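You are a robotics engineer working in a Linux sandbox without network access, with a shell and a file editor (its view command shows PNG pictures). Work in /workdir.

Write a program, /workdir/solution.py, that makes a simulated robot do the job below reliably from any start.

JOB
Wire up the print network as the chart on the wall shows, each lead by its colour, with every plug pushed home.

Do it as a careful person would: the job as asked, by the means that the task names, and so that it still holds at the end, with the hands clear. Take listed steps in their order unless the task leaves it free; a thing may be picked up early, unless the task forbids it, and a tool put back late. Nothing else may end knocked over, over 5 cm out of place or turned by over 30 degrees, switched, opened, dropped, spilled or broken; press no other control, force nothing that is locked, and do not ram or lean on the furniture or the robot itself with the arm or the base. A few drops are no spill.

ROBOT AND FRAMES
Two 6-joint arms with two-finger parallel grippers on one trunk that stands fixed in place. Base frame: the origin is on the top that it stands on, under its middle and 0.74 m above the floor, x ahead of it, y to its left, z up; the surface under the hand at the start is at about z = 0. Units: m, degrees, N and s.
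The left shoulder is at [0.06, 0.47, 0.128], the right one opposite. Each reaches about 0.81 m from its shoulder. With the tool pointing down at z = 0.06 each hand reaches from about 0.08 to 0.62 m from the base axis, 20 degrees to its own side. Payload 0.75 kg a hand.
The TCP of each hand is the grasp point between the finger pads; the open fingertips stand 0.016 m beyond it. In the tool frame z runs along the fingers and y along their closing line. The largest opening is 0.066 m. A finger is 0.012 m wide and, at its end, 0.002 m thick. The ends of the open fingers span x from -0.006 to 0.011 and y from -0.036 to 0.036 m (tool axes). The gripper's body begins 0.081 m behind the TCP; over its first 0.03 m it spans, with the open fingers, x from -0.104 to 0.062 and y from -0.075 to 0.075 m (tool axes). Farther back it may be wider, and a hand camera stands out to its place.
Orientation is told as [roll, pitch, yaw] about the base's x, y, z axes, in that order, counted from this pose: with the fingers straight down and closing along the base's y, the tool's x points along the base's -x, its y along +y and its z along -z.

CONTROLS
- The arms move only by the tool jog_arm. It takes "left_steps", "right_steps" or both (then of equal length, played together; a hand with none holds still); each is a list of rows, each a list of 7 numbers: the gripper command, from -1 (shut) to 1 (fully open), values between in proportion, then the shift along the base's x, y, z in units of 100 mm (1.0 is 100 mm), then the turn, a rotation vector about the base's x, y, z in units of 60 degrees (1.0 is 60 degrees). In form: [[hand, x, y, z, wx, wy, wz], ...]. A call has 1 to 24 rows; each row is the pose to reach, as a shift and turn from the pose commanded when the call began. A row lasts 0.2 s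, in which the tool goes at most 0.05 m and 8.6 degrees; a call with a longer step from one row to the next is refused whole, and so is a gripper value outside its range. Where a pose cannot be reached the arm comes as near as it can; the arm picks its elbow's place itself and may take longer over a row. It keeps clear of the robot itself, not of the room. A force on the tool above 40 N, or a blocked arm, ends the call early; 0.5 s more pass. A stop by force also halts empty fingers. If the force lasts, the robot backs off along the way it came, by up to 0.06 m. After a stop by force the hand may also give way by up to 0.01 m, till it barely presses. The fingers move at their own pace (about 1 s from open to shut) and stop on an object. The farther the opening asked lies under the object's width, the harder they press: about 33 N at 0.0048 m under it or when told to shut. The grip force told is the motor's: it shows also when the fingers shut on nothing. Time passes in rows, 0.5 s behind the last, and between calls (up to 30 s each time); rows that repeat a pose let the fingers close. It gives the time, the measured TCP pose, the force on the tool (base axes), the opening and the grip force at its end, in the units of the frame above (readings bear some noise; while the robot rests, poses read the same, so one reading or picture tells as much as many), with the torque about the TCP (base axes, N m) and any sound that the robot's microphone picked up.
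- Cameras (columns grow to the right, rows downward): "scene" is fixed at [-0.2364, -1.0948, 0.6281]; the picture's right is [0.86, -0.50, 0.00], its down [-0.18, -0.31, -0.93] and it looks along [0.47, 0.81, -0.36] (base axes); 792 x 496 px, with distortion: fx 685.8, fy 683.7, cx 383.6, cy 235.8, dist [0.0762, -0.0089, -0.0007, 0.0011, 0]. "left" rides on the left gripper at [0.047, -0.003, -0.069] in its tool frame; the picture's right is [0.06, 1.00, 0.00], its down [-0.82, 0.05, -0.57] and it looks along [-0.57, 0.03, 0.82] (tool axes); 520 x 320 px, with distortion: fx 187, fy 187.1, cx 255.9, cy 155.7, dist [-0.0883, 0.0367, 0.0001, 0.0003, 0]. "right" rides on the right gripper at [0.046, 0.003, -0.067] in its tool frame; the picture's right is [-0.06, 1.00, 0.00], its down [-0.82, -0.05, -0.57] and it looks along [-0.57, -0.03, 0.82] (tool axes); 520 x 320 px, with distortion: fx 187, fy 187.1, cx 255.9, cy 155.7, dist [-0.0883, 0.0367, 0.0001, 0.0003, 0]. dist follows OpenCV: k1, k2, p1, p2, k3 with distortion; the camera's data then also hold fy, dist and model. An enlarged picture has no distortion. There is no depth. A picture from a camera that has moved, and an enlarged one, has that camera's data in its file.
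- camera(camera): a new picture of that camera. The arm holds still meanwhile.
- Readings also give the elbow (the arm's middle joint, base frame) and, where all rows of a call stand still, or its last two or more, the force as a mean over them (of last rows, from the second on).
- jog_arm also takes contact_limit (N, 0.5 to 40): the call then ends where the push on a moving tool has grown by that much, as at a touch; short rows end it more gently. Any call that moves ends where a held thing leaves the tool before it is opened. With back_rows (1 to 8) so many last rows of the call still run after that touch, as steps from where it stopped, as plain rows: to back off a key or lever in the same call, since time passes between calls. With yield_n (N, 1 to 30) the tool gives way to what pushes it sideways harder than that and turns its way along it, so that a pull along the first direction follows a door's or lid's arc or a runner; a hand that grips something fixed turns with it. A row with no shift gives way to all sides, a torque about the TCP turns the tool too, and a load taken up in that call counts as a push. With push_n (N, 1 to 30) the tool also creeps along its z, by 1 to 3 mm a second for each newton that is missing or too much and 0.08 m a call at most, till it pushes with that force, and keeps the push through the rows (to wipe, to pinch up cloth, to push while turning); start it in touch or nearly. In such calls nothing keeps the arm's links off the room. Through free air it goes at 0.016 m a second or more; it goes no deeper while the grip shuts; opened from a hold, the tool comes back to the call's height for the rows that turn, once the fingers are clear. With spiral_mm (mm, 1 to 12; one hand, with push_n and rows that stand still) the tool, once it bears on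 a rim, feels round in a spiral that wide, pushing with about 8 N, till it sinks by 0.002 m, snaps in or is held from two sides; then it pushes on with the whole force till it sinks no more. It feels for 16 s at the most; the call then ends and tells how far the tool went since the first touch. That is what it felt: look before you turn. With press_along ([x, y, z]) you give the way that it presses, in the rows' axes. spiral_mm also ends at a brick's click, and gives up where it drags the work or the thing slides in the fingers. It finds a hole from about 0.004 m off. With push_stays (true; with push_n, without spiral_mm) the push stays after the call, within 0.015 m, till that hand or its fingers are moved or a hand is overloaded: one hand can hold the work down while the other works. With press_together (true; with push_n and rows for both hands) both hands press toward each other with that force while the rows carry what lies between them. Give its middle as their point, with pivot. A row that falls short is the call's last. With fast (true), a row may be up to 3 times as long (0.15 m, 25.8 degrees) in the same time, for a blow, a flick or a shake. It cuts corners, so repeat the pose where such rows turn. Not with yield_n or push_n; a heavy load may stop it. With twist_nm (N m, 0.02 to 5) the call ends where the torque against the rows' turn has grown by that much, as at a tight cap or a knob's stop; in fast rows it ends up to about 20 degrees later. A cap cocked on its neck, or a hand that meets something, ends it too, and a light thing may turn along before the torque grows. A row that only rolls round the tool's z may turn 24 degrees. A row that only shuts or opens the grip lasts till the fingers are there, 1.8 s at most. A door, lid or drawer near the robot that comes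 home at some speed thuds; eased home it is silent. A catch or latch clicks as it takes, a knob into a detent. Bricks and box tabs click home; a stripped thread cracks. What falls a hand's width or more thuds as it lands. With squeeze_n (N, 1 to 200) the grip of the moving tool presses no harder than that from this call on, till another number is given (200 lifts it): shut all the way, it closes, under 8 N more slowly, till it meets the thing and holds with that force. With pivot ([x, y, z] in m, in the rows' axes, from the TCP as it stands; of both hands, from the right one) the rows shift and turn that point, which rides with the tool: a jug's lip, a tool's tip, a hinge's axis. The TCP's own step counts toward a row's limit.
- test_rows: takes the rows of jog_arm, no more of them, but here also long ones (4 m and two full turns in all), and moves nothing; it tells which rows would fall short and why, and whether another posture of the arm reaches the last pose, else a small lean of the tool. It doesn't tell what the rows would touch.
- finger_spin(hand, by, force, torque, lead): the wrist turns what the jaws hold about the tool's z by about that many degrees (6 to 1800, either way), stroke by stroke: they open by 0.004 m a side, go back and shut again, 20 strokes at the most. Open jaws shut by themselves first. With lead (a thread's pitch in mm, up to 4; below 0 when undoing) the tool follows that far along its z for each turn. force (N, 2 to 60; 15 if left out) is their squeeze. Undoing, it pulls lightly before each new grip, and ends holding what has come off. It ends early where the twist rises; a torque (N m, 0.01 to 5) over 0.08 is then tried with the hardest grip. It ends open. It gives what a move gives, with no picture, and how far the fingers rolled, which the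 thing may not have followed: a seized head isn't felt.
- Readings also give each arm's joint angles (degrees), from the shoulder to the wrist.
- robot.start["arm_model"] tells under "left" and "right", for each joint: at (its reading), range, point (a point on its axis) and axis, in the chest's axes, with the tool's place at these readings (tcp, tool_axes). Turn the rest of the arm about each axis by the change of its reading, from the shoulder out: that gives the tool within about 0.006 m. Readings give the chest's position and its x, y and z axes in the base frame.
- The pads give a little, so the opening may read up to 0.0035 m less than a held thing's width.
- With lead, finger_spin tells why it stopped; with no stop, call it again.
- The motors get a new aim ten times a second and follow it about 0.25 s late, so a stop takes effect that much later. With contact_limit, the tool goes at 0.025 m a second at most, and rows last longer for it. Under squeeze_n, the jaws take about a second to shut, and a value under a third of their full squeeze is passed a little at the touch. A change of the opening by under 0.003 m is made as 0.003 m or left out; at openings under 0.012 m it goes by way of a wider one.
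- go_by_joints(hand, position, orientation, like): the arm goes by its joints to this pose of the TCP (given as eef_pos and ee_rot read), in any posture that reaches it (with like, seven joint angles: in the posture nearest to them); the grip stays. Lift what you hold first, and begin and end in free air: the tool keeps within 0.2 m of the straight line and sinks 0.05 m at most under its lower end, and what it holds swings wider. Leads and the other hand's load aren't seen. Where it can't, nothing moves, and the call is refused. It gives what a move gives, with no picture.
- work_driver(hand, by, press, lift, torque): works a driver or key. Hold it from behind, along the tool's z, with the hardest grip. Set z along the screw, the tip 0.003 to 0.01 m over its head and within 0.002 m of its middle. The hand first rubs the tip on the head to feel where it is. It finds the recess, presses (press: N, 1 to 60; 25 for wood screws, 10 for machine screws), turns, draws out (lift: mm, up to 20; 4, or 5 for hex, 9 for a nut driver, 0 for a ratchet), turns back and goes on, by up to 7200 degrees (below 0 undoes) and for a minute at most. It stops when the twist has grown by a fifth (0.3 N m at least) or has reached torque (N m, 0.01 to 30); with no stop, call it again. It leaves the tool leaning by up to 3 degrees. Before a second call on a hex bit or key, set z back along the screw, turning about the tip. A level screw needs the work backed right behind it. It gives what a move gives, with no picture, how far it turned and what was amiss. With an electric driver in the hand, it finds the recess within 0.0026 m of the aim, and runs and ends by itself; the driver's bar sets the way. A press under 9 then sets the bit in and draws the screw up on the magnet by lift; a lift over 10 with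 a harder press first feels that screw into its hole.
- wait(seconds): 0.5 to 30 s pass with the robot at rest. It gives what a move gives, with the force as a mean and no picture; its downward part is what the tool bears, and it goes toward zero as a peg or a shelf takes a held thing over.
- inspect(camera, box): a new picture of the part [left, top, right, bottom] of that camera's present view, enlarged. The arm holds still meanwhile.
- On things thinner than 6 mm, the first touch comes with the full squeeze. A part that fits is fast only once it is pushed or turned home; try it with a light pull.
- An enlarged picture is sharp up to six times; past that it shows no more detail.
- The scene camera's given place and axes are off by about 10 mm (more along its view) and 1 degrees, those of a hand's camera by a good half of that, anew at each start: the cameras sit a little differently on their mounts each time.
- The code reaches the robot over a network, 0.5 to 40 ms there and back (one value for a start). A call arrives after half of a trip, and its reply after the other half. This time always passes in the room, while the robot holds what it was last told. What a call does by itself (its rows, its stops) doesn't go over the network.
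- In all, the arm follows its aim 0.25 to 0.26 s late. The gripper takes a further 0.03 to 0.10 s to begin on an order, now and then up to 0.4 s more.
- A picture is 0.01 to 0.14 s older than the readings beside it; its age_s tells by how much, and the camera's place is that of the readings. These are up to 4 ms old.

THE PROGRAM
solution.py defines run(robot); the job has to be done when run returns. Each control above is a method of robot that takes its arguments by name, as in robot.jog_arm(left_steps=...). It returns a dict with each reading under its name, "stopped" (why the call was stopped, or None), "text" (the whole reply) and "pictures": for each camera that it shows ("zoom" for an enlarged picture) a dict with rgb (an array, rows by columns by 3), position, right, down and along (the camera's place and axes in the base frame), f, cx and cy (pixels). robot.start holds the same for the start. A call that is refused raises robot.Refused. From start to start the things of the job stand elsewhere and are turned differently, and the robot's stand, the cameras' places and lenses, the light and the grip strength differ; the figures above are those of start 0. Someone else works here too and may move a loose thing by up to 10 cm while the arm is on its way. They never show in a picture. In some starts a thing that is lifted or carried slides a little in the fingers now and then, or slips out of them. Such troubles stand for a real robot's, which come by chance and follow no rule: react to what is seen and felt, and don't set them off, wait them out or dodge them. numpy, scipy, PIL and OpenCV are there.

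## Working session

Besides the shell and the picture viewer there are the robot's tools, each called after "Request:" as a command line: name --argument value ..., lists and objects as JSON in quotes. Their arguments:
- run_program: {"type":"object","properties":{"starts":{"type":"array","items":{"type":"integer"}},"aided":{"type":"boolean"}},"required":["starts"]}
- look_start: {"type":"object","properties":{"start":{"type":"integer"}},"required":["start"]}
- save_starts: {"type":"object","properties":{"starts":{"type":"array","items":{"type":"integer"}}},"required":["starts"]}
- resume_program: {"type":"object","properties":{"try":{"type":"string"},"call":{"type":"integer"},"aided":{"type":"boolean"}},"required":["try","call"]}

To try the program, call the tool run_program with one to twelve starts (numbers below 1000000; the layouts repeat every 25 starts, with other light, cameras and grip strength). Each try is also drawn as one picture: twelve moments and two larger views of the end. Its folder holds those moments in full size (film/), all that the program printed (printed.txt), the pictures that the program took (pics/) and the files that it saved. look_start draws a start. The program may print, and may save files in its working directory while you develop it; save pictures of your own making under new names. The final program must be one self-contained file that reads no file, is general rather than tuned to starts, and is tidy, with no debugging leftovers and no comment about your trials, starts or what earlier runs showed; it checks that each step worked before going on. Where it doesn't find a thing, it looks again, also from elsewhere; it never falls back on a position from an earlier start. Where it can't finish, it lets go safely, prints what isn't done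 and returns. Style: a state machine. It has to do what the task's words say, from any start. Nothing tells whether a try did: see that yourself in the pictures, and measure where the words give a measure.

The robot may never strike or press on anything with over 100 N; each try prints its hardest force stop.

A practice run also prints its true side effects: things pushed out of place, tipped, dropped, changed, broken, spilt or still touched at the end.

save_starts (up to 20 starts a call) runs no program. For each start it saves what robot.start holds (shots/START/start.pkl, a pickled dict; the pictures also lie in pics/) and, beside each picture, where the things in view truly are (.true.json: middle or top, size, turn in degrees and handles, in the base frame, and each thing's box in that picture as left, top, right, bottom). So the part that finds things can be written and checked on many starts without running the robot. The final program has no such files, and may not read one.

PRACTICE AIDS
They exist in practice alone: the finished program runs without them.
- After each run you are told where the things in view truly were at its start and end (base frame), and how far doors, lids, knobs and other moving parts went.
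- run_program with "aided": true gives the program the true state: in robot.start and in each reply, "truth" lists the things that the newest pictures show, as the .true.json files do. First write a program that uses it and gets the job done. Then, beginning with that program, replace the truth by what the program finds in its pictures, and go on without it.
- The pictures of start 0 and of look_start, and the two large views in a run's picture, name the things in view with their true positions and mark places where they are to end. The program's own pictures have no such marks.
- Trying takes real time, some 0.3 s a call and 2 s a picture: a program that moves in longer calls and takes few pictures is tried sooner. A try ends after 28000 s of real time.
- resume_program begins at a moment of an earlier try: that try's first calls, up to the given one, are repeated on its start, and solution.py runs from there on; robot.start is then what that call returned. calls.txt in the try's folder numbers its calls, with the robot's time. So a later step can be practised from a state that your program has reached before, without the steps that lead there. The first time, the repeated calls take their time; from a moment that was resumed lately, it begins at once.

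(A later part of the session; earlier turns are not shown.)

```bash
cd /workdir && sed -n 312,425p src/70_job.py
```

```text
        """Low for what is best done now. A plugged-in lead hangs over what lies before its socket."""
        colour = self.wiring[socket]
        cost = abs(plug.pose[1, 3] - socket.y) - 0.3 * (len(self.open_sockets(colour)) == 1)
        cost += 0.5 * max(0, self.setbacks[socket] - 2) + 2 * (len(self.loose[colour]) < len(self.open_sockets(colour)))
        cord = self.cord_from(socket, plug)
        for other in (other.pose for plugs in self.loose.values() for other in plugs if other is not plug):
            cost += 2 * ramp(distance_to_grip(cord, other), 0.035, 0.012) + crowding(grasp_for(other, socket.kind, 35), [socket])
        return cost

    def pairs(self):
        """The plugs that are not home yet, each with its socket, the most pressing first."""
        pairs = []
        for colour, plugs in self.loose.items():
            sockets, plugs = self.open_sockets(colour), sorted(plugs, key=lambda plug: -plug.pose[1, 3])
            if len(plugs) == 1:
                sockets.sort(key=lambda socket: abs(socket.y - plugs[0].pose[1, 3]))
            pairs += zip(plugs, sockets)
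        pairs = [(plug, socket) for socket, plug in self.proud.items()] + sorted(pairs, key=lambda pair: self.cost(*pair))
        return [(plug, socket) for plug, socket in pairs if self.setbacks[socket] < MOST_SETBACKS]

    # States

    def choose(self):
        if len(self.calibrated) < 2:
            return self.calibrate
        if not self.wiring:
            return self.read_chart
        for arm in (self.left, self.right):
            if "pop" in arm.heard and self.seated - self.checked:
                return self.check
            arm.heard.clear()
        searches = min((self.searches[socket] for socket in self.missing()), default=MOST_SEARCHES)
        for plug, socket in self.pairs() if searches > 1 else ():
            self.task = self.task_for(plug, socket)
            if self.task is not None:
                return self.take_cord if self.task.by_cord else self.approach
        if searches < MOST_SEARCHES:
            return self.search
        return self.check if self.seated - self.checked else self.finish

    def calibrate(self):
        """Finds where one hand's camera sits, and where the row is as that arm reads it."""
        arm = self.use(self.right if self.calibrated else self.left)
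        calibration, tries = arm.calibration, self.setbacks[None]
        base = inverse(calibration.row())
        arm.travel(base @ frame(tilted(-10, 15 * (tries % 3) * arm.side), [0.30 - 0.02 * (tries % 4), 0.22 * arm.side, 0.17]), 0.03)
        tool, share = fit_fingers(arm.picture(arm.tool[:3, 3], NEAR), arm.gap, arm.stated_mount)
        if share < 0.6 - 0.05 * tries:
            raise Setback("the fingers' outline does not match")
        calibration.tool_in_camera, calibration.camera_in_tool = tool, inverse(tool)
        arm.travel(base @ frame(tilted(25), [0.33 - 0.02 * (tries % 2), (0.15 + 0.04 * (tries % 3)) * arm.side, 0.17]), FULL_GAP)
        if not self.look(apply(arm.camera, [0, -0.02, 0.1]), NEAR).landmarks:
            raise Setback("the devices are not in view")
        inner, outer = (0, 0.23) if arm is self.left else (-0.17, -0.43)
        landmarks = []
        for y, distance, tilts, yaws in ((inner, 0.16, (35, 25, 45), (0, 15, 30)), (outer, 0.17, (15, 25), (-15, 0)),
                                         (inner, 0.2, (25, 35, 15), (15, 30, 0))):
            pose = arm.viewpoint(np.array([0, y, 0.05]), distance, 3, tilts, yaws)
            if pose is not None:
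                arm.travel(pose)
                landmarks.append(self.look(np.array([0, y, 0.04]), NEAR).landmarks)
        if sum(count > 300 for count in landmarks) < 2:
            arm.calibration = Calibration(arm.kinematics, arm.stated_mount)
            raise Setback("the fronts do not match")
        self.calibrated.append(arm)
        return self.choose

    def read_chart(self):
        """Each hand reads its half of the chart, counting from its own end."""
        half, tries, colours = len(SOCKETS) // 2, self.setbacks[None], {}
        for arm, y in ((self.right, -0.27), (self.left, 0.15)):
            target = np.array([WALL, y + 0.03 * arm.side * (tries % 3), 0.33 + 0.04 * (0, 1, -1)[tries // 3 % 3]])
            poses = (arm.viewpoint(target, distance, 22, (75, 70, 65, 60, 55), (0, 15)) for distance in (0.41, 0.37, 0.33))
            pose = next((pose for pose in poses if pose is not None), None)
            if pose is None:
                raise Unreachable("no view of the chart")
            self.use(arm).travel(pose, FULL_GAP)
            view = self.look(target, WIDE)
            colours[arm] = terminal_colours(view.picture, view.camera)
        colours = colours[self.left][:half] + colours[self.right][-half:]
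        if not is_wiring(colours):
            raise Setback(f"the chart reads as {colours}")
        self.wiring = dict(zip(SOCKETS, colours))
        return self.survey

    def survey(self):
        for spot in SURVEY[::-1]:
            self.look_at_table(*spot)
        return self.choose

    def search(self):
        """Looks for a missing plug from other places and sides, outward from its socket."""
        socket = min(self.missing(), key=lambda socket: self.searches[socket])
        yaws = np.roll((0, 25, -25, 40, -40), -self.searches[socket])
        self.searches.update(self.open_sockets(self.wiring[socket]))
        spots = sorted(grid([-0.07, -0.18, -0.28], [0, 0.13, -0.13, 0.26, -0.26]),
                       key=lambda spot: np.hypot(spot[0] + 0.1, spot[1]))
        for x, y in spots:
            if socket in self.missing() and -0.56 < socket.y + y < 0.45:
                self.look_at_table(x, socket.y + y, (0.25,), yaws)
        return self.choose

    def grasp_pose(self):
        task = self.task
        return grasp_for(task.plug.pose, task.kind, task.tilt, GRIPS[self.setbacks[task.socket] % len(GRIPS)])

    def run_up(self, view):
        """How far behind the plug the fingers come down so as not to land on a cord, and the clutter there."""
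        task, options = self.task, []
        fingers = grid([-5, 2, 9], [-15, -12, 12, 15], [0, 8, 16]) * MM
        for distance in (0, 0.012, 0.024, 0.036):
            landing = shifted(self.grasp_pose(), task.backward * distance)
            if not distance or task.arm.ease_at(backed(landing, HOVER / 2)) > 0.1:
                options.append((distance, view.clutter(apply(landing, fingers))))
```

```bash
cd /workdir && cat src/40_plugs.py
```

```text
# ---------------------------------------------------------------------------------------------
# Plugs. A plug's frame: the middle of its body, x toward its nose, z up when it is upright.
# ---------------------------------------------------------------------------------------------

HUES = {"red": (-2, 11, 0.45), "orange": (25, 10, 0.45), "yellow": (48, 11, 0.45),     # hue, its spread,
        "green": (124, 30, 0.32), "blue": (216, 25, 0.42)}                              # least saturation
COLOURS = (*HUES, "black", "grey")
BODY = 32 * MM
CORD_LENGTH = 0.36


def rounded_box(size, radius, middle=(0, 0, 0)):
    angles = np.linspace(0, np.pi / 2, 4)
    corner = np.array([[np.cos(a) * np.cos(b), np.sin(a) * np.cos(b), np.sin(b)]
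                       for a in angles for b in angles[:-1]] + [[0, 0, 1]])
    signs = grid([-1, 1], [-1, 1], [-1, 1])[:, None]
    return ((signs * (np.divide(size, 2) - radius + radius * corner)).reshape(-1, 3) + middle) * MM


def turned_part(*profile):
    return np.vstack([np.c_[np.full(24, x), circle(0, 0, 2 * radius, 24)] for x, radius in profile]) * MM


@dataclass(frozen=True)
class Shape:
    width: float
    height: float
    nose_length: float
    body: np.ndarray
    nose: np.ndarray

    @property
    def tip(self):
        return np.array([BODY / 2 + self.nose_length, 0, 0])

    def looks(self, colour):
        """The sets of parts that may show in a lead's colour. In the shade, the metal nose is dark too."""
        return [(self.body, BOOT), (self.body, BOOT, self.nose)][:1 + (colour in ("black", "shaded grey"))]

    def hulls(self, pose):
        """Two convex solids that enclose a plug at this pose, with a little to spare."""
        return [apply(pose, np.vstack([self.body, end]) * [1.05, 1.2, 1.2]) for end in (self.nose, BOOT)]


BOOT = turned_part((-16, 4.5), (-31, 2.85))
CORD = turned_part((-29.5, 3.6), (-45, 3.6))
SPINE = grid(np.arange(-28, 14, 4), [0], [0]) * MM
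SHAPES = {
    "lan": Shape(14.6 * MM, 14 * MM, 14 * MM, rounded_box((32, 14.6, 14), 1.7),
                 rounded_box((14, 11.7, 8), 0.1, (23, 0, 0))),
    "usb": Shape(16 * MM, 12 * MM, 8 * MM, rounded_box((32, 16, 12), 1.7),
                 rounded_box((8, 12, 4.5), 0.1, (20, 0, 0))),
    "dc": Shape(14 * MM, 14 * MM, 9.5 * MM, turned_part((16, 6.1), (15.7, 6.7), (15.1, 7), (-13.1, 7), (-16, 5)),
                turned_part((16, 2.75), (25.5, 2.75))),
}


@dataclass(eq=False)
class Plug:
    """A plug as it was last seen, and how clearly."""
    pose: np.ndarray
    score: float


def separation(plug, other):
    """The least distance between the axes of two plugs."""
    return np.linalg.norm(apply(plug, SPINE)[:, None] - apply(other, SPINE), axis=2).min()


def cord_course(plug, other):
    """About where the cord runs between two plugs of one lead, as points on the table."""
    share = np.linspace(0, 1, 50)[:, None]

    def course(depth):
        a, b, d, c = (apply(pose, [-31 * MM - back, 0, 0])[:2] for pose in (plug, other) for back in (0, depth))
        return a * (1 - share) ** 3 + 3 * share * (1 - share) * (b * (1 - share) + c * share) + d * share ** 3

    return min(map(course, np.arange(0.03, 0.3, 0.015)),
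               key=lambda points: abs(np.linalg.norm(np.diff(points, axis=0), axis=1).sum() - CORD_LENGTH))


def distance_to_grip(points, plug):
    """How near the points on the table come to the stretch over which the fingers take a plug."""
    return np.linalg.norm(points[:, None] - apply(plug, SPINE[1:-2])[:, :2], axis=2).min()


def silhouette(picture, pose, parts, covers, spacing):
    """Points (camera frame) on the outline of convex parts, and their outward normals in the picture.

    Points that fall inside another part or inside one of the covers are left out.
    """
    hulls = []
    for part in (*parts, *covers):
        points = apply(pose, part)
        pixels = picture.project(points)
        ring = cv2.convexHull(pixels.astype(np.float32), returnPoints=False)[:, 0]
        ring = np.r_[ring, ring[0]]
        edges = np.diff(pixels[ring], axis=0)
        hulls.append((points[ring], pixels[ring[:-1]], edges, unit(edges[:, ::-1] * [1, -1])))
    step = spacing * picture.f / max(pose[2, 3], 0.02)
    all_points, all_normals = [], []
    for index, (corners, _, edges, normals) in enumerate(hulls[:len(parts)]):
        run = np.r_[0, np.cumsum(np.linalg.norm(edges, axis=1))]
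        places = np.arange(0, run[-1], max(step, run[-1] / 300))
        points = np.column_stack([np.interp(places, run, axis) for axis in corners.T])
        pixels, free = picture.project(points), np.ones(len(points), bool)
        for _, starts, _, outward in hulls[:index] + hulls[index + 1:]:
            free &= np.max(pixels @ outward.T - np.sum(starts * outward, axis=1), axis=1) > 0.3 * step
        all_points.append(points[free])
        all_normals.append(normals[np.searchsorted(run, places[free], "right") - 1])
    return np.vstack(all_points), np.vstack(all_normals)


class View:
    """A picture, the pose in the row's frame from which it was taken, and its colours."""

    def __init__(self, picture, camera, hidden, landmarks=0):
        self.picture, self.camera, self.to_camera = picture, camera, inverse(camera)
        self.hidden, self.landmarks = hidden, landmarks
        pixels = np.dstack(np.meshgrid(*map(np.arange, picture.size)))
        rays = np.dstack([(pixels - picture.centre) / picture.f, np.ones_like(picture.grey)]) @ camera[:3, :3].T
        ground = camera[:3, 3] + rays * camera[2, 3] / np.maximum(-rays[..., 2:], 1e-3)
        self.table = (ground[..., 0] < 0) & (np.abs(ground[..., 1] + 0.04) < 0.54) & (hidden < 0.5)
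        self.relative = blurred(picture.rgb, 0.8) / self.table_colour()
        self.tone = blurred(np.sqrt(picture.rgb), 0.9)
        self.maps = {}

    def table_colour(self):
        """The colour that the bare table has, or would have, at each pixel."""
        small = cv2.resize(self.picture.rgb, None, fx=0.2, fy=0.2, interpolation=cv2.INTER_AREA)
        size, level = small.shape[1::-1], small.mean(axis=2)
        bare = cv2.resize(np.float32(self.table), size, interpolation=cv2.INTER_AREA) > 0.9
        bare &= np.ptp(small, axis=2) < 0.35 * level
        if bare.sum() < 20:
            return np.full(3, np.percentile(level, 95), np.float32)
        bare &= level > 0.6 * np.percentile(level[bare], 80)
        sigma = np.clip(0.004 * self.picture.f / self.camera[2, 3], 4, 14)
        tint, level = small / (level[..., None] + 1), level[..., None]

        def local(values, where, alike):
            mean = usual = np.median(values[where], axis=0)
            for _ in range(3):
                weight = np.float32(where & alike(values / mean))
                mean = (blurred(values * weight[..., None], sigma).reshape(values.shape) + 0.01 * usual) \
                    / (blurred(weight, sigma)[..., None] + 0.01)
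            return mean

        unclipped = bare & (small.max(axis=2) < 249)
        colour = local(level, bare, lambda ratio: ratio[..., 0] > 0.93) \
            * local(tint, unclipped if unclipped.sum() > 20 else bare, lambda ratio: np.ptp(ratio, axis=2) < 0.045)
        return cv2.resize(colour, tuple(self.picture.size))

    def likeness(self, colour):
        """From 0 to 1 at each pixel: how much it looks like a lead of this colour."""
        if colour not in self.maps:
            red, green, blue = np.moveaxis(self.relative, 2, 0)
            level = self.relative.mean(axis=2)
            saturation = np.ptp(self.relative, axis=2) / (self.relative.max(axis=2) + 0.1)
            if colour in HUES:
                hue, width, full = HUES[colour]
                off = (np.arctan2(1.732 * (green - blue), 2 * red - green - blue) / DEG - hue + 180) % 360 - 180
                likeness = ramp(saturation, 0.12, full) * ramp(np.abs(off), 1.4 * width, 0.8 * width)
            elif colour == "black":
                likeness = ramp(level, 0.6, 0.4) * ramp(saturation, 0.3, 0.18)
            elif colour == "shaded grey":       # between the fingers its tint fades, but no other lead is near
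                likeness = np.maximum(self.likeness("grey"),
                                      self.table * ramp(level, 0.75, 0.55) * ramp(saturation, 0.24, 0.16))
            else:
                tint = blurred((blue - (red + green) / 2) / (level + 0.1), 0.8)
                likeness = ramp(tint, 0.012, 0.048) * ramp(level, 0.3, 0.42) * ramp(level, 1.02, 0.95) \
                    * ramp(saturation, 0.24, 0.16)
            self.maps[colour] = np.float32(likeness)
        return self.maps[colour]

    def others(self, colour):
        """From 0 to 1 at each pixel: how much it looks like a coloured lead that is not this one."""
        if ("not", colour) not in self.maps:
            brightest = np.max([self.likeness(other) for other in HUES if other != colour], axis=0)
            self.maps["not", colour] = ramp(brightest - self.likeness(colour), 0.3, 0.7)
        return self.maps["not", colour]

    def shows(self, points):
        """Which of the points (row frame) are in the picture and not behind the fingers."""
        points = apply(self.to_camera, points)
        pixels = self.picture.project(points)
        return self.picture.contains(pixels) & (points[:, 2] > 0) & (sample(self.hidden, pixels[None])[0] < 0.5)

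    def clutter(self, points):
        """From 0 to 1: how much of any lead shows at these points (row frame) over the table."""
        leads = np.max([self.likeness(colour) for colour in COLOURS], axis=0) * self.table
        return sample(leads, self.picture.project(apply(self.to_camera, points))[None]).mean()

    def covered(self, colour, pose):
        """The share of a plug's top that does not show in the plug's colour."""
        top = apply(self.to_camera @ pose, grid(np.arange(-13, 9), [-3, 0, 3], [6]) * MM)
        return 1 - sample(self.likeness(colour), self.picture.project(top)[None]).mean()

    def shows_plug(self, pose):
        return self.shows(apply(pose, grid([-36, -16, 0, 10], [-4, 4], [0]) * MM)).all()

    def match(self, colour, kind, pose, shifts=np.zeros((1, 3))):
        """How well a plug at this pose, moved by each of the shifts, matches the colours: up to 1."""
        return np.max([self.match_parts(colour, parts, self.to_camera @ pose, shifts @ self.camera[:3, :3])
                       for parts in SHAPES[kind].looks(colour)], axis=0)

    def match_parts(self, colour, parts, pose, shifts):
        points, normals = silhouette(self.picture, pose, parts, (CORD,), 3 * MM)
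        pixels = self.picture.project(points[None] + shifts[:, None])
        across = normals * max(1.8, 1.6 * MM * self.picture.f / max(pose[2, 3], 0.02))
        likeness, others = self.likeness(colour), self.others(colour)
        known = self.picture.contains(pixels) * (1 - sample(self.hidden, pixels + across)) \
            * (1 - 0.7 * sample(others, pixels - across))
        contrast = (sample(likeness, pixels - across) - sample(likeness, pixels + across)) * known
        spine = self.picture.project(apply(pose, SPINE)[None] + shifts[:, None])
        filled = (sample(likeness, spine) + 0.7 * sample(others, spine)).mean(axis=1)
        return contrast.sum(axis=1) / np.maximum(known.sum(axis=1), 0.6 * len(points)) * (0.4 + 0.6 * filled)

    def best_match(self, colour, kind, poses, shifts):
        scores = np.array([self.match(colour, kind, pose, shifts) for pose in poses])
        row, column = np.unravel_index(np.argmax(scores), scores.shape)
        return shifted(poses[row], shifts[column]), scores[row, column]

    def refine(self, colour, kind, pose, prior, covariance):
        """Fits a plug's outline to the edges. The covariance is in the axes of the prior pose."""
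        pose, prior = self.to_camera @ pose, self.to_camera @ prior
        fits = [self.refine_parts(colour, parts, pose, prior, in_axes(covariance, prior[:3, :3]))
                for parts in SHAPES[kind].looks(colour)]
        return self.camera @ max(fits, key=lambda fit: fit[1])[0]

    def refine_parts(self, colour, parts, pose, prior, covariance):
        picture = self.picture
        per_mm = picture.f * MM / max(pose[2, 3], 0.02)
        for reach in (1.8, 1.2, 0.8, 0.5):
            points, normals = silhouette(picture, pose, parts, (CORD,), MM * max(1, 1.5 / per_mm))
            pixels, window = picture.project(points), reach * per_mm + 1
            steps = np.arange(-int(window) - 2, int(window) + 3)
            lines = pixels[:, None] + steps[:, None] * normals[:, None]
            edge = np.linalg.norm(np.gradient(sample(self.tone, lines), axis=1), axis=2)
            aside = normals[:, None] * max(2, 0.7 * per_mm)
            inside, outside = (sample(self.likeness(colour), lines + side * aside) for side in (-1, 1))
            response = np.minimum(edge, 1.5) * (0.25 + np.maximum(inside - outside, 0)) + 0.05 * edge
            if colour in HUES:      # the metal nose mirrors a little of a front's colour
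                response *= ramp(inside, 0.4, 0.9)
            offsets, strength = best_offsets(response, window)
            noise = max(0.7, 0.25 * per_mm)
            weights = ramp(strength, 0.04, 0.25) * picture.contains(pixels) / noise ** 2
            pose, _, fit = edge_step(picture, pose, points, normals, offsets, weights, prior, covariance,
                                     max(window, 1.5 * noise))
        strain = between(prior, pose) @ np.linalg.solve(covariance, between(prior, pose))
        return pose, np.mean(fit * weights) * noise ** 2 - strain / 200

    def trailing_cord(self, colour, pose):
        """From 0 to 1: how much it looks as if a cord left the back of a plug at this pose."""
        bends, lengths = np.meshgrid(np.arange(-48, 49, 6) * DEG, np.arange(3, 31, 3), indexing="ij")
        points = np.dstack([-31 - lengths * np.cos(bends), lengths * np.sin(bends), -lengths / 8]) * MM
        pixels = self.picture.project(apply(self.to_camera @ pose, points))
        along = sample(self.likeness(colour), pixels) + 0.5 * sample(self.others(colour), pixels)
        along = np.where(self.picture.contains(pixels), along, 0.5)
        return min(1, 1.3 * along.mean(axis=1).max())

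    def follow_cord(self, colour, pose, steps=12):
        """Points on the cord, 6 mm apart from a plug's boot on: for each a pose, and how well it shows."""
        likeness = self.likeness(colour) * self.table
        passable = np.maximum(likeness, 0.5 * np.maximum(self.others(colour), self.hidden))
        bends = np.arange(-24, 25, 6) * DEG
        paths, scores = np.array([[[*apply(pose, [-31 * MM, 0, 0]), heading(pose)]]]), np.zeros(1)

        def across(image, ends):
            aside = np.c_[-np.sin(ends[:, 3]), np.cos(ends[:, 3]), 0 * ends[:, 3]] * 2 * MM
            points = apply(self.to_camera, [ends[:, :3] + side * aside for side in (-1, 0, 1)])
            return sample(image, self.picture.project(points)).mean(axis=0)

        for _ in range(steps):
            paths, bend = np.repeat(paths, len(bends), axis=0), np.tile(bends, len(paths))
            x, y, z, yaw = paths[:, -1].T + np.outer([0, 0, 0, 1], bend)
            ends = np.c_[x - 6 * MM * np.cos(yaw), y - 6 * MM * np.sin(yaw), np.maximum(z - 3 * MM, 3 * MM), yaw]
            scores = np.repeat(scores, len(bends)) + across(passable, ends) - 3 * bend ** 2
            best = np.argsort(-scores)[:300]
            paths, scores = np.concatenate([paths, ends[:, None]], axis=1)[best], scores[best]
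        return [(frame(turn([0, 0, end[3]]), end[:3]), shown)
                for end, shown in zip(paths[0], across(likeness, paths[0]))][1:]

    def plug_score(self, colour, kind, pose):
        return self.match(colour, kind, pose)[0] * (0.65 + 0.35 * self.trailing_cord(colour, pose))

    def loose_plugs(self, colour, kind, least=0.35):
        """The plugs of a colour that lie on the table, the clearest first."""
        shape, cell = SHAPES[kind], 2 * MM
        origin = np.array([0, 0.52, shape.height / 2])
        flat, seen = self.picture.on_plane(self.likeness(colour) * self.table, self.to_camera, origin,
                                           [0, -cell, 0], [-cell, 0, 0], (560, 200))
        thick, found = blurred(flat * seen, 2.2), []
        for _ in range(8):
            _, peak, _, (column, row) = cv2.minMaxLoc(thick)
            if peak < 0.42:
                break
            cv2.circle(thick, (column, row), 9, 0, -1)
            place = origin - np.array([row, column, 0]) * cell
            if any(np.linalg.norm(place - plug.pose[:3, 3]) < 0.02 and plug.score > 0.7 for plug in found):
                continue
            shifts = grid(*[np.arange(-12, 13, 2)] * 2, [0]) * MM
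            guesses = [self.best_match(colour, kind, [frame(turn([0, 0, yaw]), place)], shifts)
                       for yaw in np.arange(-180, 180, 15) * DEG]
            pose, score = max(guesses, key=lambda guess: guess[1] * (2 + self.trailing_cord(colour, guess[0])
                                                                     + 0.15 * guess[0][0, 0]))
            if score < 0.7 * least:
                continue
            poses = [moved(pose, np.array([0, 0, 0, 0, 0, yaw])) for yaw in np.arange(-9, 10, 3) * DEG]
            pose, _ = self.best_match(colour, kind, poses, grid(*[np.arange(-2, 3)] * 2, [0]) * MM)
            pose = self.refine(colour, kind, pose, pose, spread(np.array([3, 3, 0.6]), np.array([1.5, 2, 6])))
            score = self.plug_score(colour, kind, pose)
            if score > least and pose[0, 3] < -6 * MM and self.shows_plug(pose):
                found.append(Plug(pose, score))
        distinct = []
        for plug in sorted(found, key=lambda plug: -plug.score):
            if all(separation(plug.pose, other.pose) > 9 * MM for other in distinct):
                distinct.append(plug)
        return distinct
```

```bash
cd /workdir && cat src/50_arm.py
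```

```text
# ---------------------------------------------------------------------------------------------
# The arms
# ---------------------------------------------------------------------------------------------

JOINTS = [0, 1, 3, 4, 5, 6]                                     # the reading at index 2 never moves
STIFFNESS = np.array([70, 230, 260, 50, 90, 10.0])              # N m per radian
FULL_GAP = 66 * MM
MOST_GIVE = 56 * MM                                             # any farther off its aim, an arm is stopped
SIDE_LIMIT = 0.525                                              # in the row's frame; the side wall is just beyond


class Kinematics:
    def __init__(self, model, chest):
        self.zero = np.radians(model["at"])[JOINTS]
        self.limits = np.radians(model["range"])[JOINTS]
        self.points = np.array(model["point"])[JOINTS] + chest
        self.axes = unit(np.array(model["axis"], float)[JOINTS])
        self.cross = np.array([np.cross(np.eye(3), axis) for axis in self.axes])
        axes = Rotation.from_matrix(np.transpose(model["tool_axes"])).as_matrix()
        self.rest = frame(axes, np.add(model["tcp"], chest))

    def chain(self, joints):
        """The tool's pose, its Jacobian, and the places of the joints."""
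        angles = (joints - self.zero)[:, None, None]
        turns = np.eye(3) + np.sin(angles) * self.cross + (1 - np.cos(angles)) * self.cross @ self.cross
        pose, points, axes = np.eye(4), np.empty((6, 3)), np.empty((6, 3))
        for i, rotation in enumerate(turns):
            points[i], axes[i] = apply(pose, self.points[i]), pose[:3, :3] @ self.axes[i]
            pose = pose @ frame(rotation, self.points[i] - rotation @ self.points[i])
        pose = pose @ self.rest
        return pose, np.vstack([np.cross(axes, pose[:3, 3] - points).T, axes.T]), points

    def tool(self, joints):
        return self.chain(joints)[0]

    def upper_arm_corners(self, joints):
        """The two corners behind the elbow, which swing outward when the arm leans back."""
        across = turn(self.axes[0] * (joints[0] - self.zero[0])) @ self.axes[1]
        back = np.cross([0, 0, 1], across) * (0.025 - 0.3 * np.sin(joints[1]))
        return self.points[0] + back + np.outer([0.05, -0.05], across)

    def friction(self, joints):
        """How far each joint trails its aim. The shoulder's share grows with the arm's reach."""
        places = self.chain(joints)[2]
        reach = np.linalg.norm(places[4, :2] - places[0, :2])
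        return np.array([0.12, 1.65 * reach, 0.33, 0.1, 0.13, 0.09]) * DEG

    def solve(self, goal, joints):
        """The joints next to the given ones that bring the tool to the goal, or None."""
        for _ in range(40):
            pose, jacobian, _ = self.chain(joints)
            error = between(pose, goal)
            if np.abs(error).max() < 1e-6:
                return joints
            step = np.linalg.solve(jacobian.T @ jacobian + 1e-7 * np.eye(6), jacobian.T @ error)
            joints = joints + step * min(1, 0.3 / np.abs(step).max())
        return None


class Calibration:
    """A Kalman filter for where a hand truly is in the row's frame, given the motors' readings."""

    ROW, OFFSETS, BACKLASH, MOUNT, DRIFT = slice(0, 3), slice(3, 9), slice(9, 15), slice(15, 21), slice(21, 27)
    DRIFT_SPREAD = spread(0.7, 0.2)

    def __init__(self, kinematics, tool_in_camera):
        self.kinematics = kinematics
        self.tool_in_camera, self.camera_in_tool = tool_in_camera, inverse(tool_in_camera)
        self.state = np.zeros(27)
        self.state[self.ROW] = 0.48, 0.06, 0
        self.covariance = block_diag(
            np.diag([0.06, 0.06, 2 * DEG]) ** 2, np.diag(np.array([0.5, 1, 1, 2.5, 2.5, 2.5]) * DEG) ** 2,
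            np.diag(np.array([0.1, 0.05, 0.05, 0.2, 0.1, 0.15]) * DEG) ** 2, spread(0.7, 0.3),
            self.DRIFT_SPREAD)

    def row(self, state=None):
        x, y, yaw = (self.state if state is None else state)[self.ROW]
        return frame(turn([0, 0, yaw]), [x, y, 0])

    def true_joints(self, joints, lean, state):
        return joints + state[self.OFFSETS] - state[self.BACKLASH] * lean

    def camera(self, joints, lean, state=None):
        state = self.state if state is None else state
        tool = inverse(self.row(state)) @ self.kinematics.tool(self.true_joints(joints, lean, state))
        return moved(tool @ moved(self.camera_in_tool, state[self.MOUNT]), state[self.DRIFT])

    def joints_for(self, tool, joints, lean):
        """The readings at which the tool truly has this pose, or None if it can't."""
        state = self.state
        camera = moved(tool @ inverse(self.tool_in_camera), -state[self.DRIFT])
        goal = self.row() @ camera @ inverse(moved(self.camera_in_tool, state[self.MOUNT]))
        start = self.true_joints(joints, lean, state)
        solved = self.kinematics.solve(goal, start)
        return None if solved is None else joints + solved - start

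    def travelled(self, distance):
        kept = np.exp(-distance / 0.15)
        self.state[self.DRIFT] *= kept
        self.covariance[self.DRIFT] *= kept
        self.covariance[:, self.DRIFT] *= kept
        self.covariance[self.DRIFT, self.DRIFT] += self.DRIFT_SPREAD * (1 - kept ** 2)

    def predict(self, joints, lean):
        """The camera's pose, its covariance, and its Jacobian with regard to the state."""
        camera = self.camera(joints, lean)
        jacobian = np.column_stack([between(camera, self.camera(joints, lean, self.state + nudge))
                                    for nudge in 1e-5 * np.eye(len(self.state))]) / 1e-5
        return camera, jacobian @ self.covariance @ jacobian.T, jacobian

    def correct(self, joints, lean, seen, information, doubt):
        """Takes in the camera's pose as fitted to a picture, with the prediction as its prior."""
        information = np.linalg.solve(np.eye(6) + information @ doubt, information)
        for _ in range(3):
            camera, covariance, jacobian = self.predict(joints, lean)
            shared = self.covariance @ jacobian.T
            self.state += shared @ np.linalg.solve(covariance, between(camera, seen))
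        self.covariance -= shared @ np.linalg.solve(np.eye(6) + information @ covariance, information) @ shared.T
        self.covariance = (self.covariance + self.covariance.T) / 2


def hand_points(gap):
    """Points on the outside of a hand in tool axes; the first four are the fingertips."""
    half = gap / 2 / MM
    side = np.array([[7.4, half, 16], [-2.9, half, 16], [-11, half + 2, -7], [-20, half + 5, -35],
                     [-22, half + 42, -70], [18, half + 42, -55], [-25, 77, -85], [25, 77, -85], [-30, 50, -85],
                     [62, 30, -85], [-66, 21, -95], [-102, 21, -96], [-111, 21, -117]])
    return np.stack([side, side * [1, -1, 1]], axis=1).reshape(-1, 3) * MM


def finger_distance(tool, gap, points):
    """About how far the nearest of the points is from the wedge that the two fingers span."""
    x, y, z = apply(inverse(tool), points).T
    back = np.maximum(16 * MM - z, 0)
    beyond = [z - 16 * MM, np.abs(y) - gap / 2 - 0.62 * back, -3 * MM - back / 3 - x, x - 7.5 * MM - back / 6]
    return np.max(beyond, axis=0).min()


def device_distance(points):
    """How far each point (row frame) is from the nearest device."""
    middles = np.array([-device.middle for device in DEVICES]) * MM
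    sizes = np.array([[device.width / 2, device.top] for device in DEVICES]) * MM
    beyond = np.stack(np.broadcast_arrays(-points[:, :1], np.abs(points[:, 1:2] - middles) - sizes[:, 0],
                                          points[:, 2:] - sizes[:, 1]), axis=-1)
    return (np.linalg.norm(np.maximum(beyond, 0), axis=-1) + np.minimum(beyond.max(axis=-1), 0)).min(axis=1)


class Setback(Exception):
    """A step did not work out."""


class Unreachable(Setback):
    """The arm has no safe way to a pose."""


class Arm:
    """Moves one hand to poses in the row's frame, making up for the friction in its joints."""

    def __init__(self, robot, hand):
        self.robot, self.hand = robot, hand
        self.side = 1 if hand == "left" else -1
        self.heard = set()
        self.kinematics = Kinematics(robot.start["arm_model"][hand], robot.start["chest position"])
        self.take_in(robot.start)
        self.aim = self.joints
        self.opening = FULL_GAP
        whole = Picture(robot.start["pictures"][hand])
        self.lens = whole.f, whole.centre, whole.size
        self.stated_mount = inverse(whole.read_pose) @ self.read_pose
        self.calibration = Calibration(self.kinematics, self.stated_mount)
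        self.home_joints = self.joints

    def take_in(self, reply):
        self.reply = reply
        self.listen(reply)
        self.read_pose = frame(tool_axes(self.reading("ee_rot")), self.reading("eef_pos"))
        coarse = np.radians(self.reading("joint angles"))[JOINTS]
        fine = self.kinematics.solve(self.read_pose, coarse)
        self.joints = coarse if fine is None or np.abs(fine - coarse).max() > DEG else fine
        self.friction = self.kinematics.friction(self.joints)

    def listen(self, reply):
        """Notes the snap of a plug that goes home and the pop of one that comes out."""
        lines = [line for line in reply.get("text", "").splitlines() if line.startswith("heard")]
        self.heard |= {sound for sound in ("snap", "pop") for line in lines if sound in line}

    def reading(self, name):
        return np.array(self.reply[f"{self.hand}_{name}"])

    @property
    def gap(self):
        return float(self.reading("finger_gap"))

    @property
    def lean(self):
        """For each joint, from -1 to 1: the side on which friction holds it off its aim."""
        return np.clip((self.aim - self.joints) / self.friction, -1, 1)

    @property
    def camera(self):
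        return self.calibration.camera(self.joints, self.lean)

    @property
    def tool(self):
        return self.camera @ self.calibration.tool_in_camera

    @property
    def shoulder(self):
        return apply(inverse(self.calibration.row()), self.kinematics.points[0])

    def ease(self, tool, joints, opening):
        """1 for a posture well clear of the joints' limits and of the room, below 0 for a bad one."""
        limits = self.kinematics.limits
        points = apply(tool, hand_points(opening))
        upper_arm = apply(inverse(self.calibration.row()), self.kinematics.upper_arm_corners(joints))
        return min(1, (joints[2] - 14 * DEG) / (25 * DEG), (joints[4] - 7 * DEG) / (15 * DEG),
                   np.min(np.minimum(joints - limits[:, 0], limits[:, 1] - joints)) / (8 * DEG) - 0.2,
                   (SIDE_LIMIT - max(points[:, 1].max(), upper_arm[:, 1].max())) / 0.015,
                   device_distance(points[6:]).min() / 0.012 - 0.3, points[6:, 2].min() / 0.012 - 0.5)

    def posture(self, tool):
        return self.calibration.joints_for(tool, self.home_joints, np.zeros(6))

    def ease_at(self, tool, opening=None):
        joints = self.posture(tool)
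        return -9 if joints is None else self.ease(tool, joints, self.opening if opening is None else opening)

    def first_reachable(self, *poses):
        return next((pose for pose in poses if self.ease_at(pose) > 0.1), poses[-1])

    def viewpoint(self, target, distance, below, tilts, yaws=(0, 20, -20, 40, -40)):
        """A pose from which the target shows `below` degrees under the picture's middle, or None."""
        in_tool = apply(inverse(self.calibration.tool_in_camera),
                        distance * np.array([0, -np.sin(below * DEG), np.cos(below * DEG)]))
        for yaw in yaws:
            for tilt in tilts:
                axes = tilted(tilt, -yaw * self.side)
                pose = frame(axes, target - axes @ in_tool)
                if self.ease_at(pose, FULL_GAP) > 0.5:
                    return pose
        return None

    def plan(self, goals, stride=0.03):
        """The joints' aims, row by row, for straight moves through the goals."""
        pose, joints, lean, aims = self.tool, self.joints, self.lean, []
        least = min(-0.1, self.ease(pose, joints, self.opening) - 0.3)
        for goal in goals:
            step = between(pose, goal)
            count = int(max(np.linalg.norm(step[:3]) / stride, np.linalg.norm(step[3:]) / (5 * DEG))) + 1
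            for k in range(1, count + 1):
                tool = moved(pose, step * k / count)
                ahead = self.calibration.joints_for(tool, joints, lean)
                if ahead is None or self.ease(tool, ahead, self.opening) < least:
                    raise Unreachable("no straight way")
                joints, lean = ahead, np.clip(lean + (ahead - joints) / (0.03 * DEG), -1, 1)
                aims.append(joints + lean * self.kinematics.friction(joints))
            pose = goal
        return aims

    def plan_by_joints(self, postures):
        """The joints' aims for a move through the postures that keeps clear of table and devices."""
        path, aims = [self.joints], []
        for posture in postures:
            way = posture - path[-1]
            for joints in np.linspace(path[-1], posture, int(np.abs(way).max() / (4 * DEG)) + 2)[1:]:
                path.append(joints)
                aims.append(joints + np.sign(way) * self.kinematics.friction(joints))
        tools = [self.calibration.camera(joints, 0) @ self.calibration.tool_in_camera for joints in path]
        room = np.array([[self.ease(tool, joints, self.opening) / 30, tool[2, 3], device_distance(tool[None, :3, 3])[0]]
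                         for tool, joints in zip(tools, path)])
        if (room.min(axis=0) < np.min([room[0], room[-1], [0, 0.1, 0.07]], axis=0) - 0.01).any():
            raise Unreachable("no clear way")
        return aims

    def play(self, aims, touching=False, **options):
        """Takes the joints' aims through the given ones. Only a move in touch may be stopped early."""
        rows = []
        for before, after in zip([self.aim, *aims], aims):
            step = between(self.kinematics.tool(before), self.kinematics.tool(after))
            count = int(max(np.linalg.norm(step[:3]) / 0.045, np.linalg.norm(step[3:]) / (8 * DEG))) + 1
            rows += list(np.linspace(before, after, count + 1)[1:])
        for first in range(0, len(rows), 24):
            origin, read_before = self.kinematics.tool(self.aim), self.read_pose
            part, lean = rows[first:first + 24], self.lean
            for step in np.diff([self.aim, *part], axis=0):
                lean = np.clip(lean + step / self.friction, -1, 1)
            steps = [[2 * self.opening / FULL_GAP - 1,
                      *(between(origin, self.kinematics.tool(aim)) / ([0.1] * 3 + [60 * DEG] * 3)).tolist()]
                     for aim in part]
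            self.take_in(self.robot.jog_arm(**{f"{self.hand}_steps": steps}, **options))
            step = between(read_before, self.read_pose)
            self.calibration.travelled(np.linalg.norm(step[:3]) + 0.2 * np.linalg.norm(step[3:]) + MM)
            stopped = self.reply["stopped"]
            self.aim = self.joints if stopped else part[-1]
            if stopped and touching:
                return stopped
            if stopped:
                raise Setback(stopped)
            if not touching:
                self.aim = self.joints + lean * self.friction
        return None

    def move(self, *goals, stride=0.03, rest=0):
        aims = self.plan(goals, stride)
        self.play(aims + aims[-1:] * rest)

    def travel(self, goal, opening=None):
        """Goes to a pose in free air: straight if it can, else by the joints."""
        self.opening = self.opening if opening is None else opening
        end = self.posture(goal)
        if end is None or self.ease(goal, end, self.opening) < -0.1:
            raise Unreachable("out of reach")
        for planner, way in ((self.plan, [goal]), (self.plan_by_joints, [end]),
                             (self.plan_by_joints, [self.home_joints, end])):
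            with suppress(Unreachable):
                aims = planner(way)
                return self.play(aims + aims[-1:])
        raise Unreachable("no way there")

    def grip(self, opening):
        self.opening = opening
        self.play([self.aim])

    def relax(self):
        """Takes the load off a tool that is in touch."""
        self.play([self.joints], touching=True)

    def jacobian_at(self, point):
        """The Jacobian, in the row's axes, of the tool's pose about a point given in the tool's frame."""
        jacobian = np.kron(np.eye(2), self.calibration.row()[:3, :3].T) @ self.kinematics.chain(self.joints)[1]
        jacobian[:3] += np.cross(jacobian[3:].T, self.tool[:3, :3] @ point).T
        return jacobian

    def edge_forward(self, goal, tip):
        """One small step toward the goal that lines up a tip (tool frame) across the row's x.

        Shoulder and elbow keep their direction, since turning back costs them millimetres.
        """
        jacobian = self.jacobian_at(tip)
        error = np.r_[apply(goal, tip) - apply(self.tool, tip), between(self.tool, goal)[3:]]
        weights = 1 / np.array([1.2 * MM, 0.2 * MM, 0.2 * MM, 0.7 * DEG, 0.7 * DEG, 0.7 * DEG])
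        forward = np.linalg.lstsq(jacobian, np.eye(6)[0])[0] * [0, 1, 1, 0, 0, 0]
        bounds = np.where(forward > 0, 0, -np.inf), np.where(forward < 0, 0, np.inf)
        step = lsq_linear(jacobian * weights[:, None], error * weights, bounds).x
        lean = np.clip(self.lean + step / (0.03 * DEG), -1, 1)
        self.play([self.joints + step + lean * self.friction])

    def feel_for_hole(self, radius):
        """Presses lightly along the row's x and feels round. Returns whether the tool sank in."""
        stopped = self.play([self.aim] * 2, touching=True, push_n=6, spiral_mm=radius,
                            press_along=self.calibration.row()[:3, 0].tolist())
        if not stopped:     # a stop at a touch is what sets the commanded pose back on the tool
            forward = np.linalg.lstsq(self.jacobian_at(np.zeros(3)), np.eye(6)[0])[0]
            self.play([self.aim + forward * way for way in np.arange(4, 17, 4) * MM], touching=True, contact_limit=1)
        return "sank" in (stopped or "")

    def press(self, goal, tip, force):
        """Aims the tool so that, held at the goal, its tip presses along the row's x with this force.

        Returns whether the force on the tool stopped the arm.
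        """
        joints = self.calibration.joints_for(goal, self.joints, self.lean)
        if joints is None:
            raise Unreachable("out of reach")
        jacobian = self.jacobian_at(tip)[:3]
        give = jacobian[0] * force / STIFFNESS
        give *= min(1, MOST_GIVE / np.linalg.norm(jacobian @ give))
        return bool(self.play(list(np.linspace(self.aim, joints + give, 4)[1:]), touching=True))

    def picture(self, target, width):
        """An enlarged picture, so many of the camera's pixels wide, around a point in the row's frame."""
        f, centre, size = self.lens
        point = apply(inverse(self.camera), target)
        half = size * width / size[0] / 2
        middle = np.clip(centre + f * point[:2] / point[2], half, size - half)
        reply = self.robot.inspect(camera=self.hand, box=np.r_[middle - half, middle + half].round(1).tolist())
        self.listen(reply)
        return Picture(reply["pictures"]["zoom"])

    def look(self, target, width, ignored=(), watched=()):
        """Takes a picture, corrects the calibration by the fronts in it, and returns it as a view.

        `ignored` and `watched` are convex things that hide the fronts; the view keeps the watched ones.
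        """
        picture, calibration = self.picture(target, width), self.calibration
        prior, covariance, _ = calibration.predict(self.joints, self.lean)
        hidden = finger_mask(picture, self.gap, calibration.tool_in_camera)
        cover(hidden, picture, inverse(prior), ignored)
        covered = cover(hidden.copy(), picture, inverse(prior), watched)
        seen, information, matched = FRONTS.locate(picture, prior, covariance, covered)
        surprise = between(prior, seen) @ np.linalg.solve(covariance, between(prior, seen))
        located = len(matched) > 50 and surprise < 60
        if located:
            first = covariance[0, 0] > 0.02 ** 2
            calibration.correct(self.joints, self.lean, seen, information, spread(3, 1) if first else spread(0.15, 0.08))
        return View(picture, self.camera, hidden, len(matched) * located)
```

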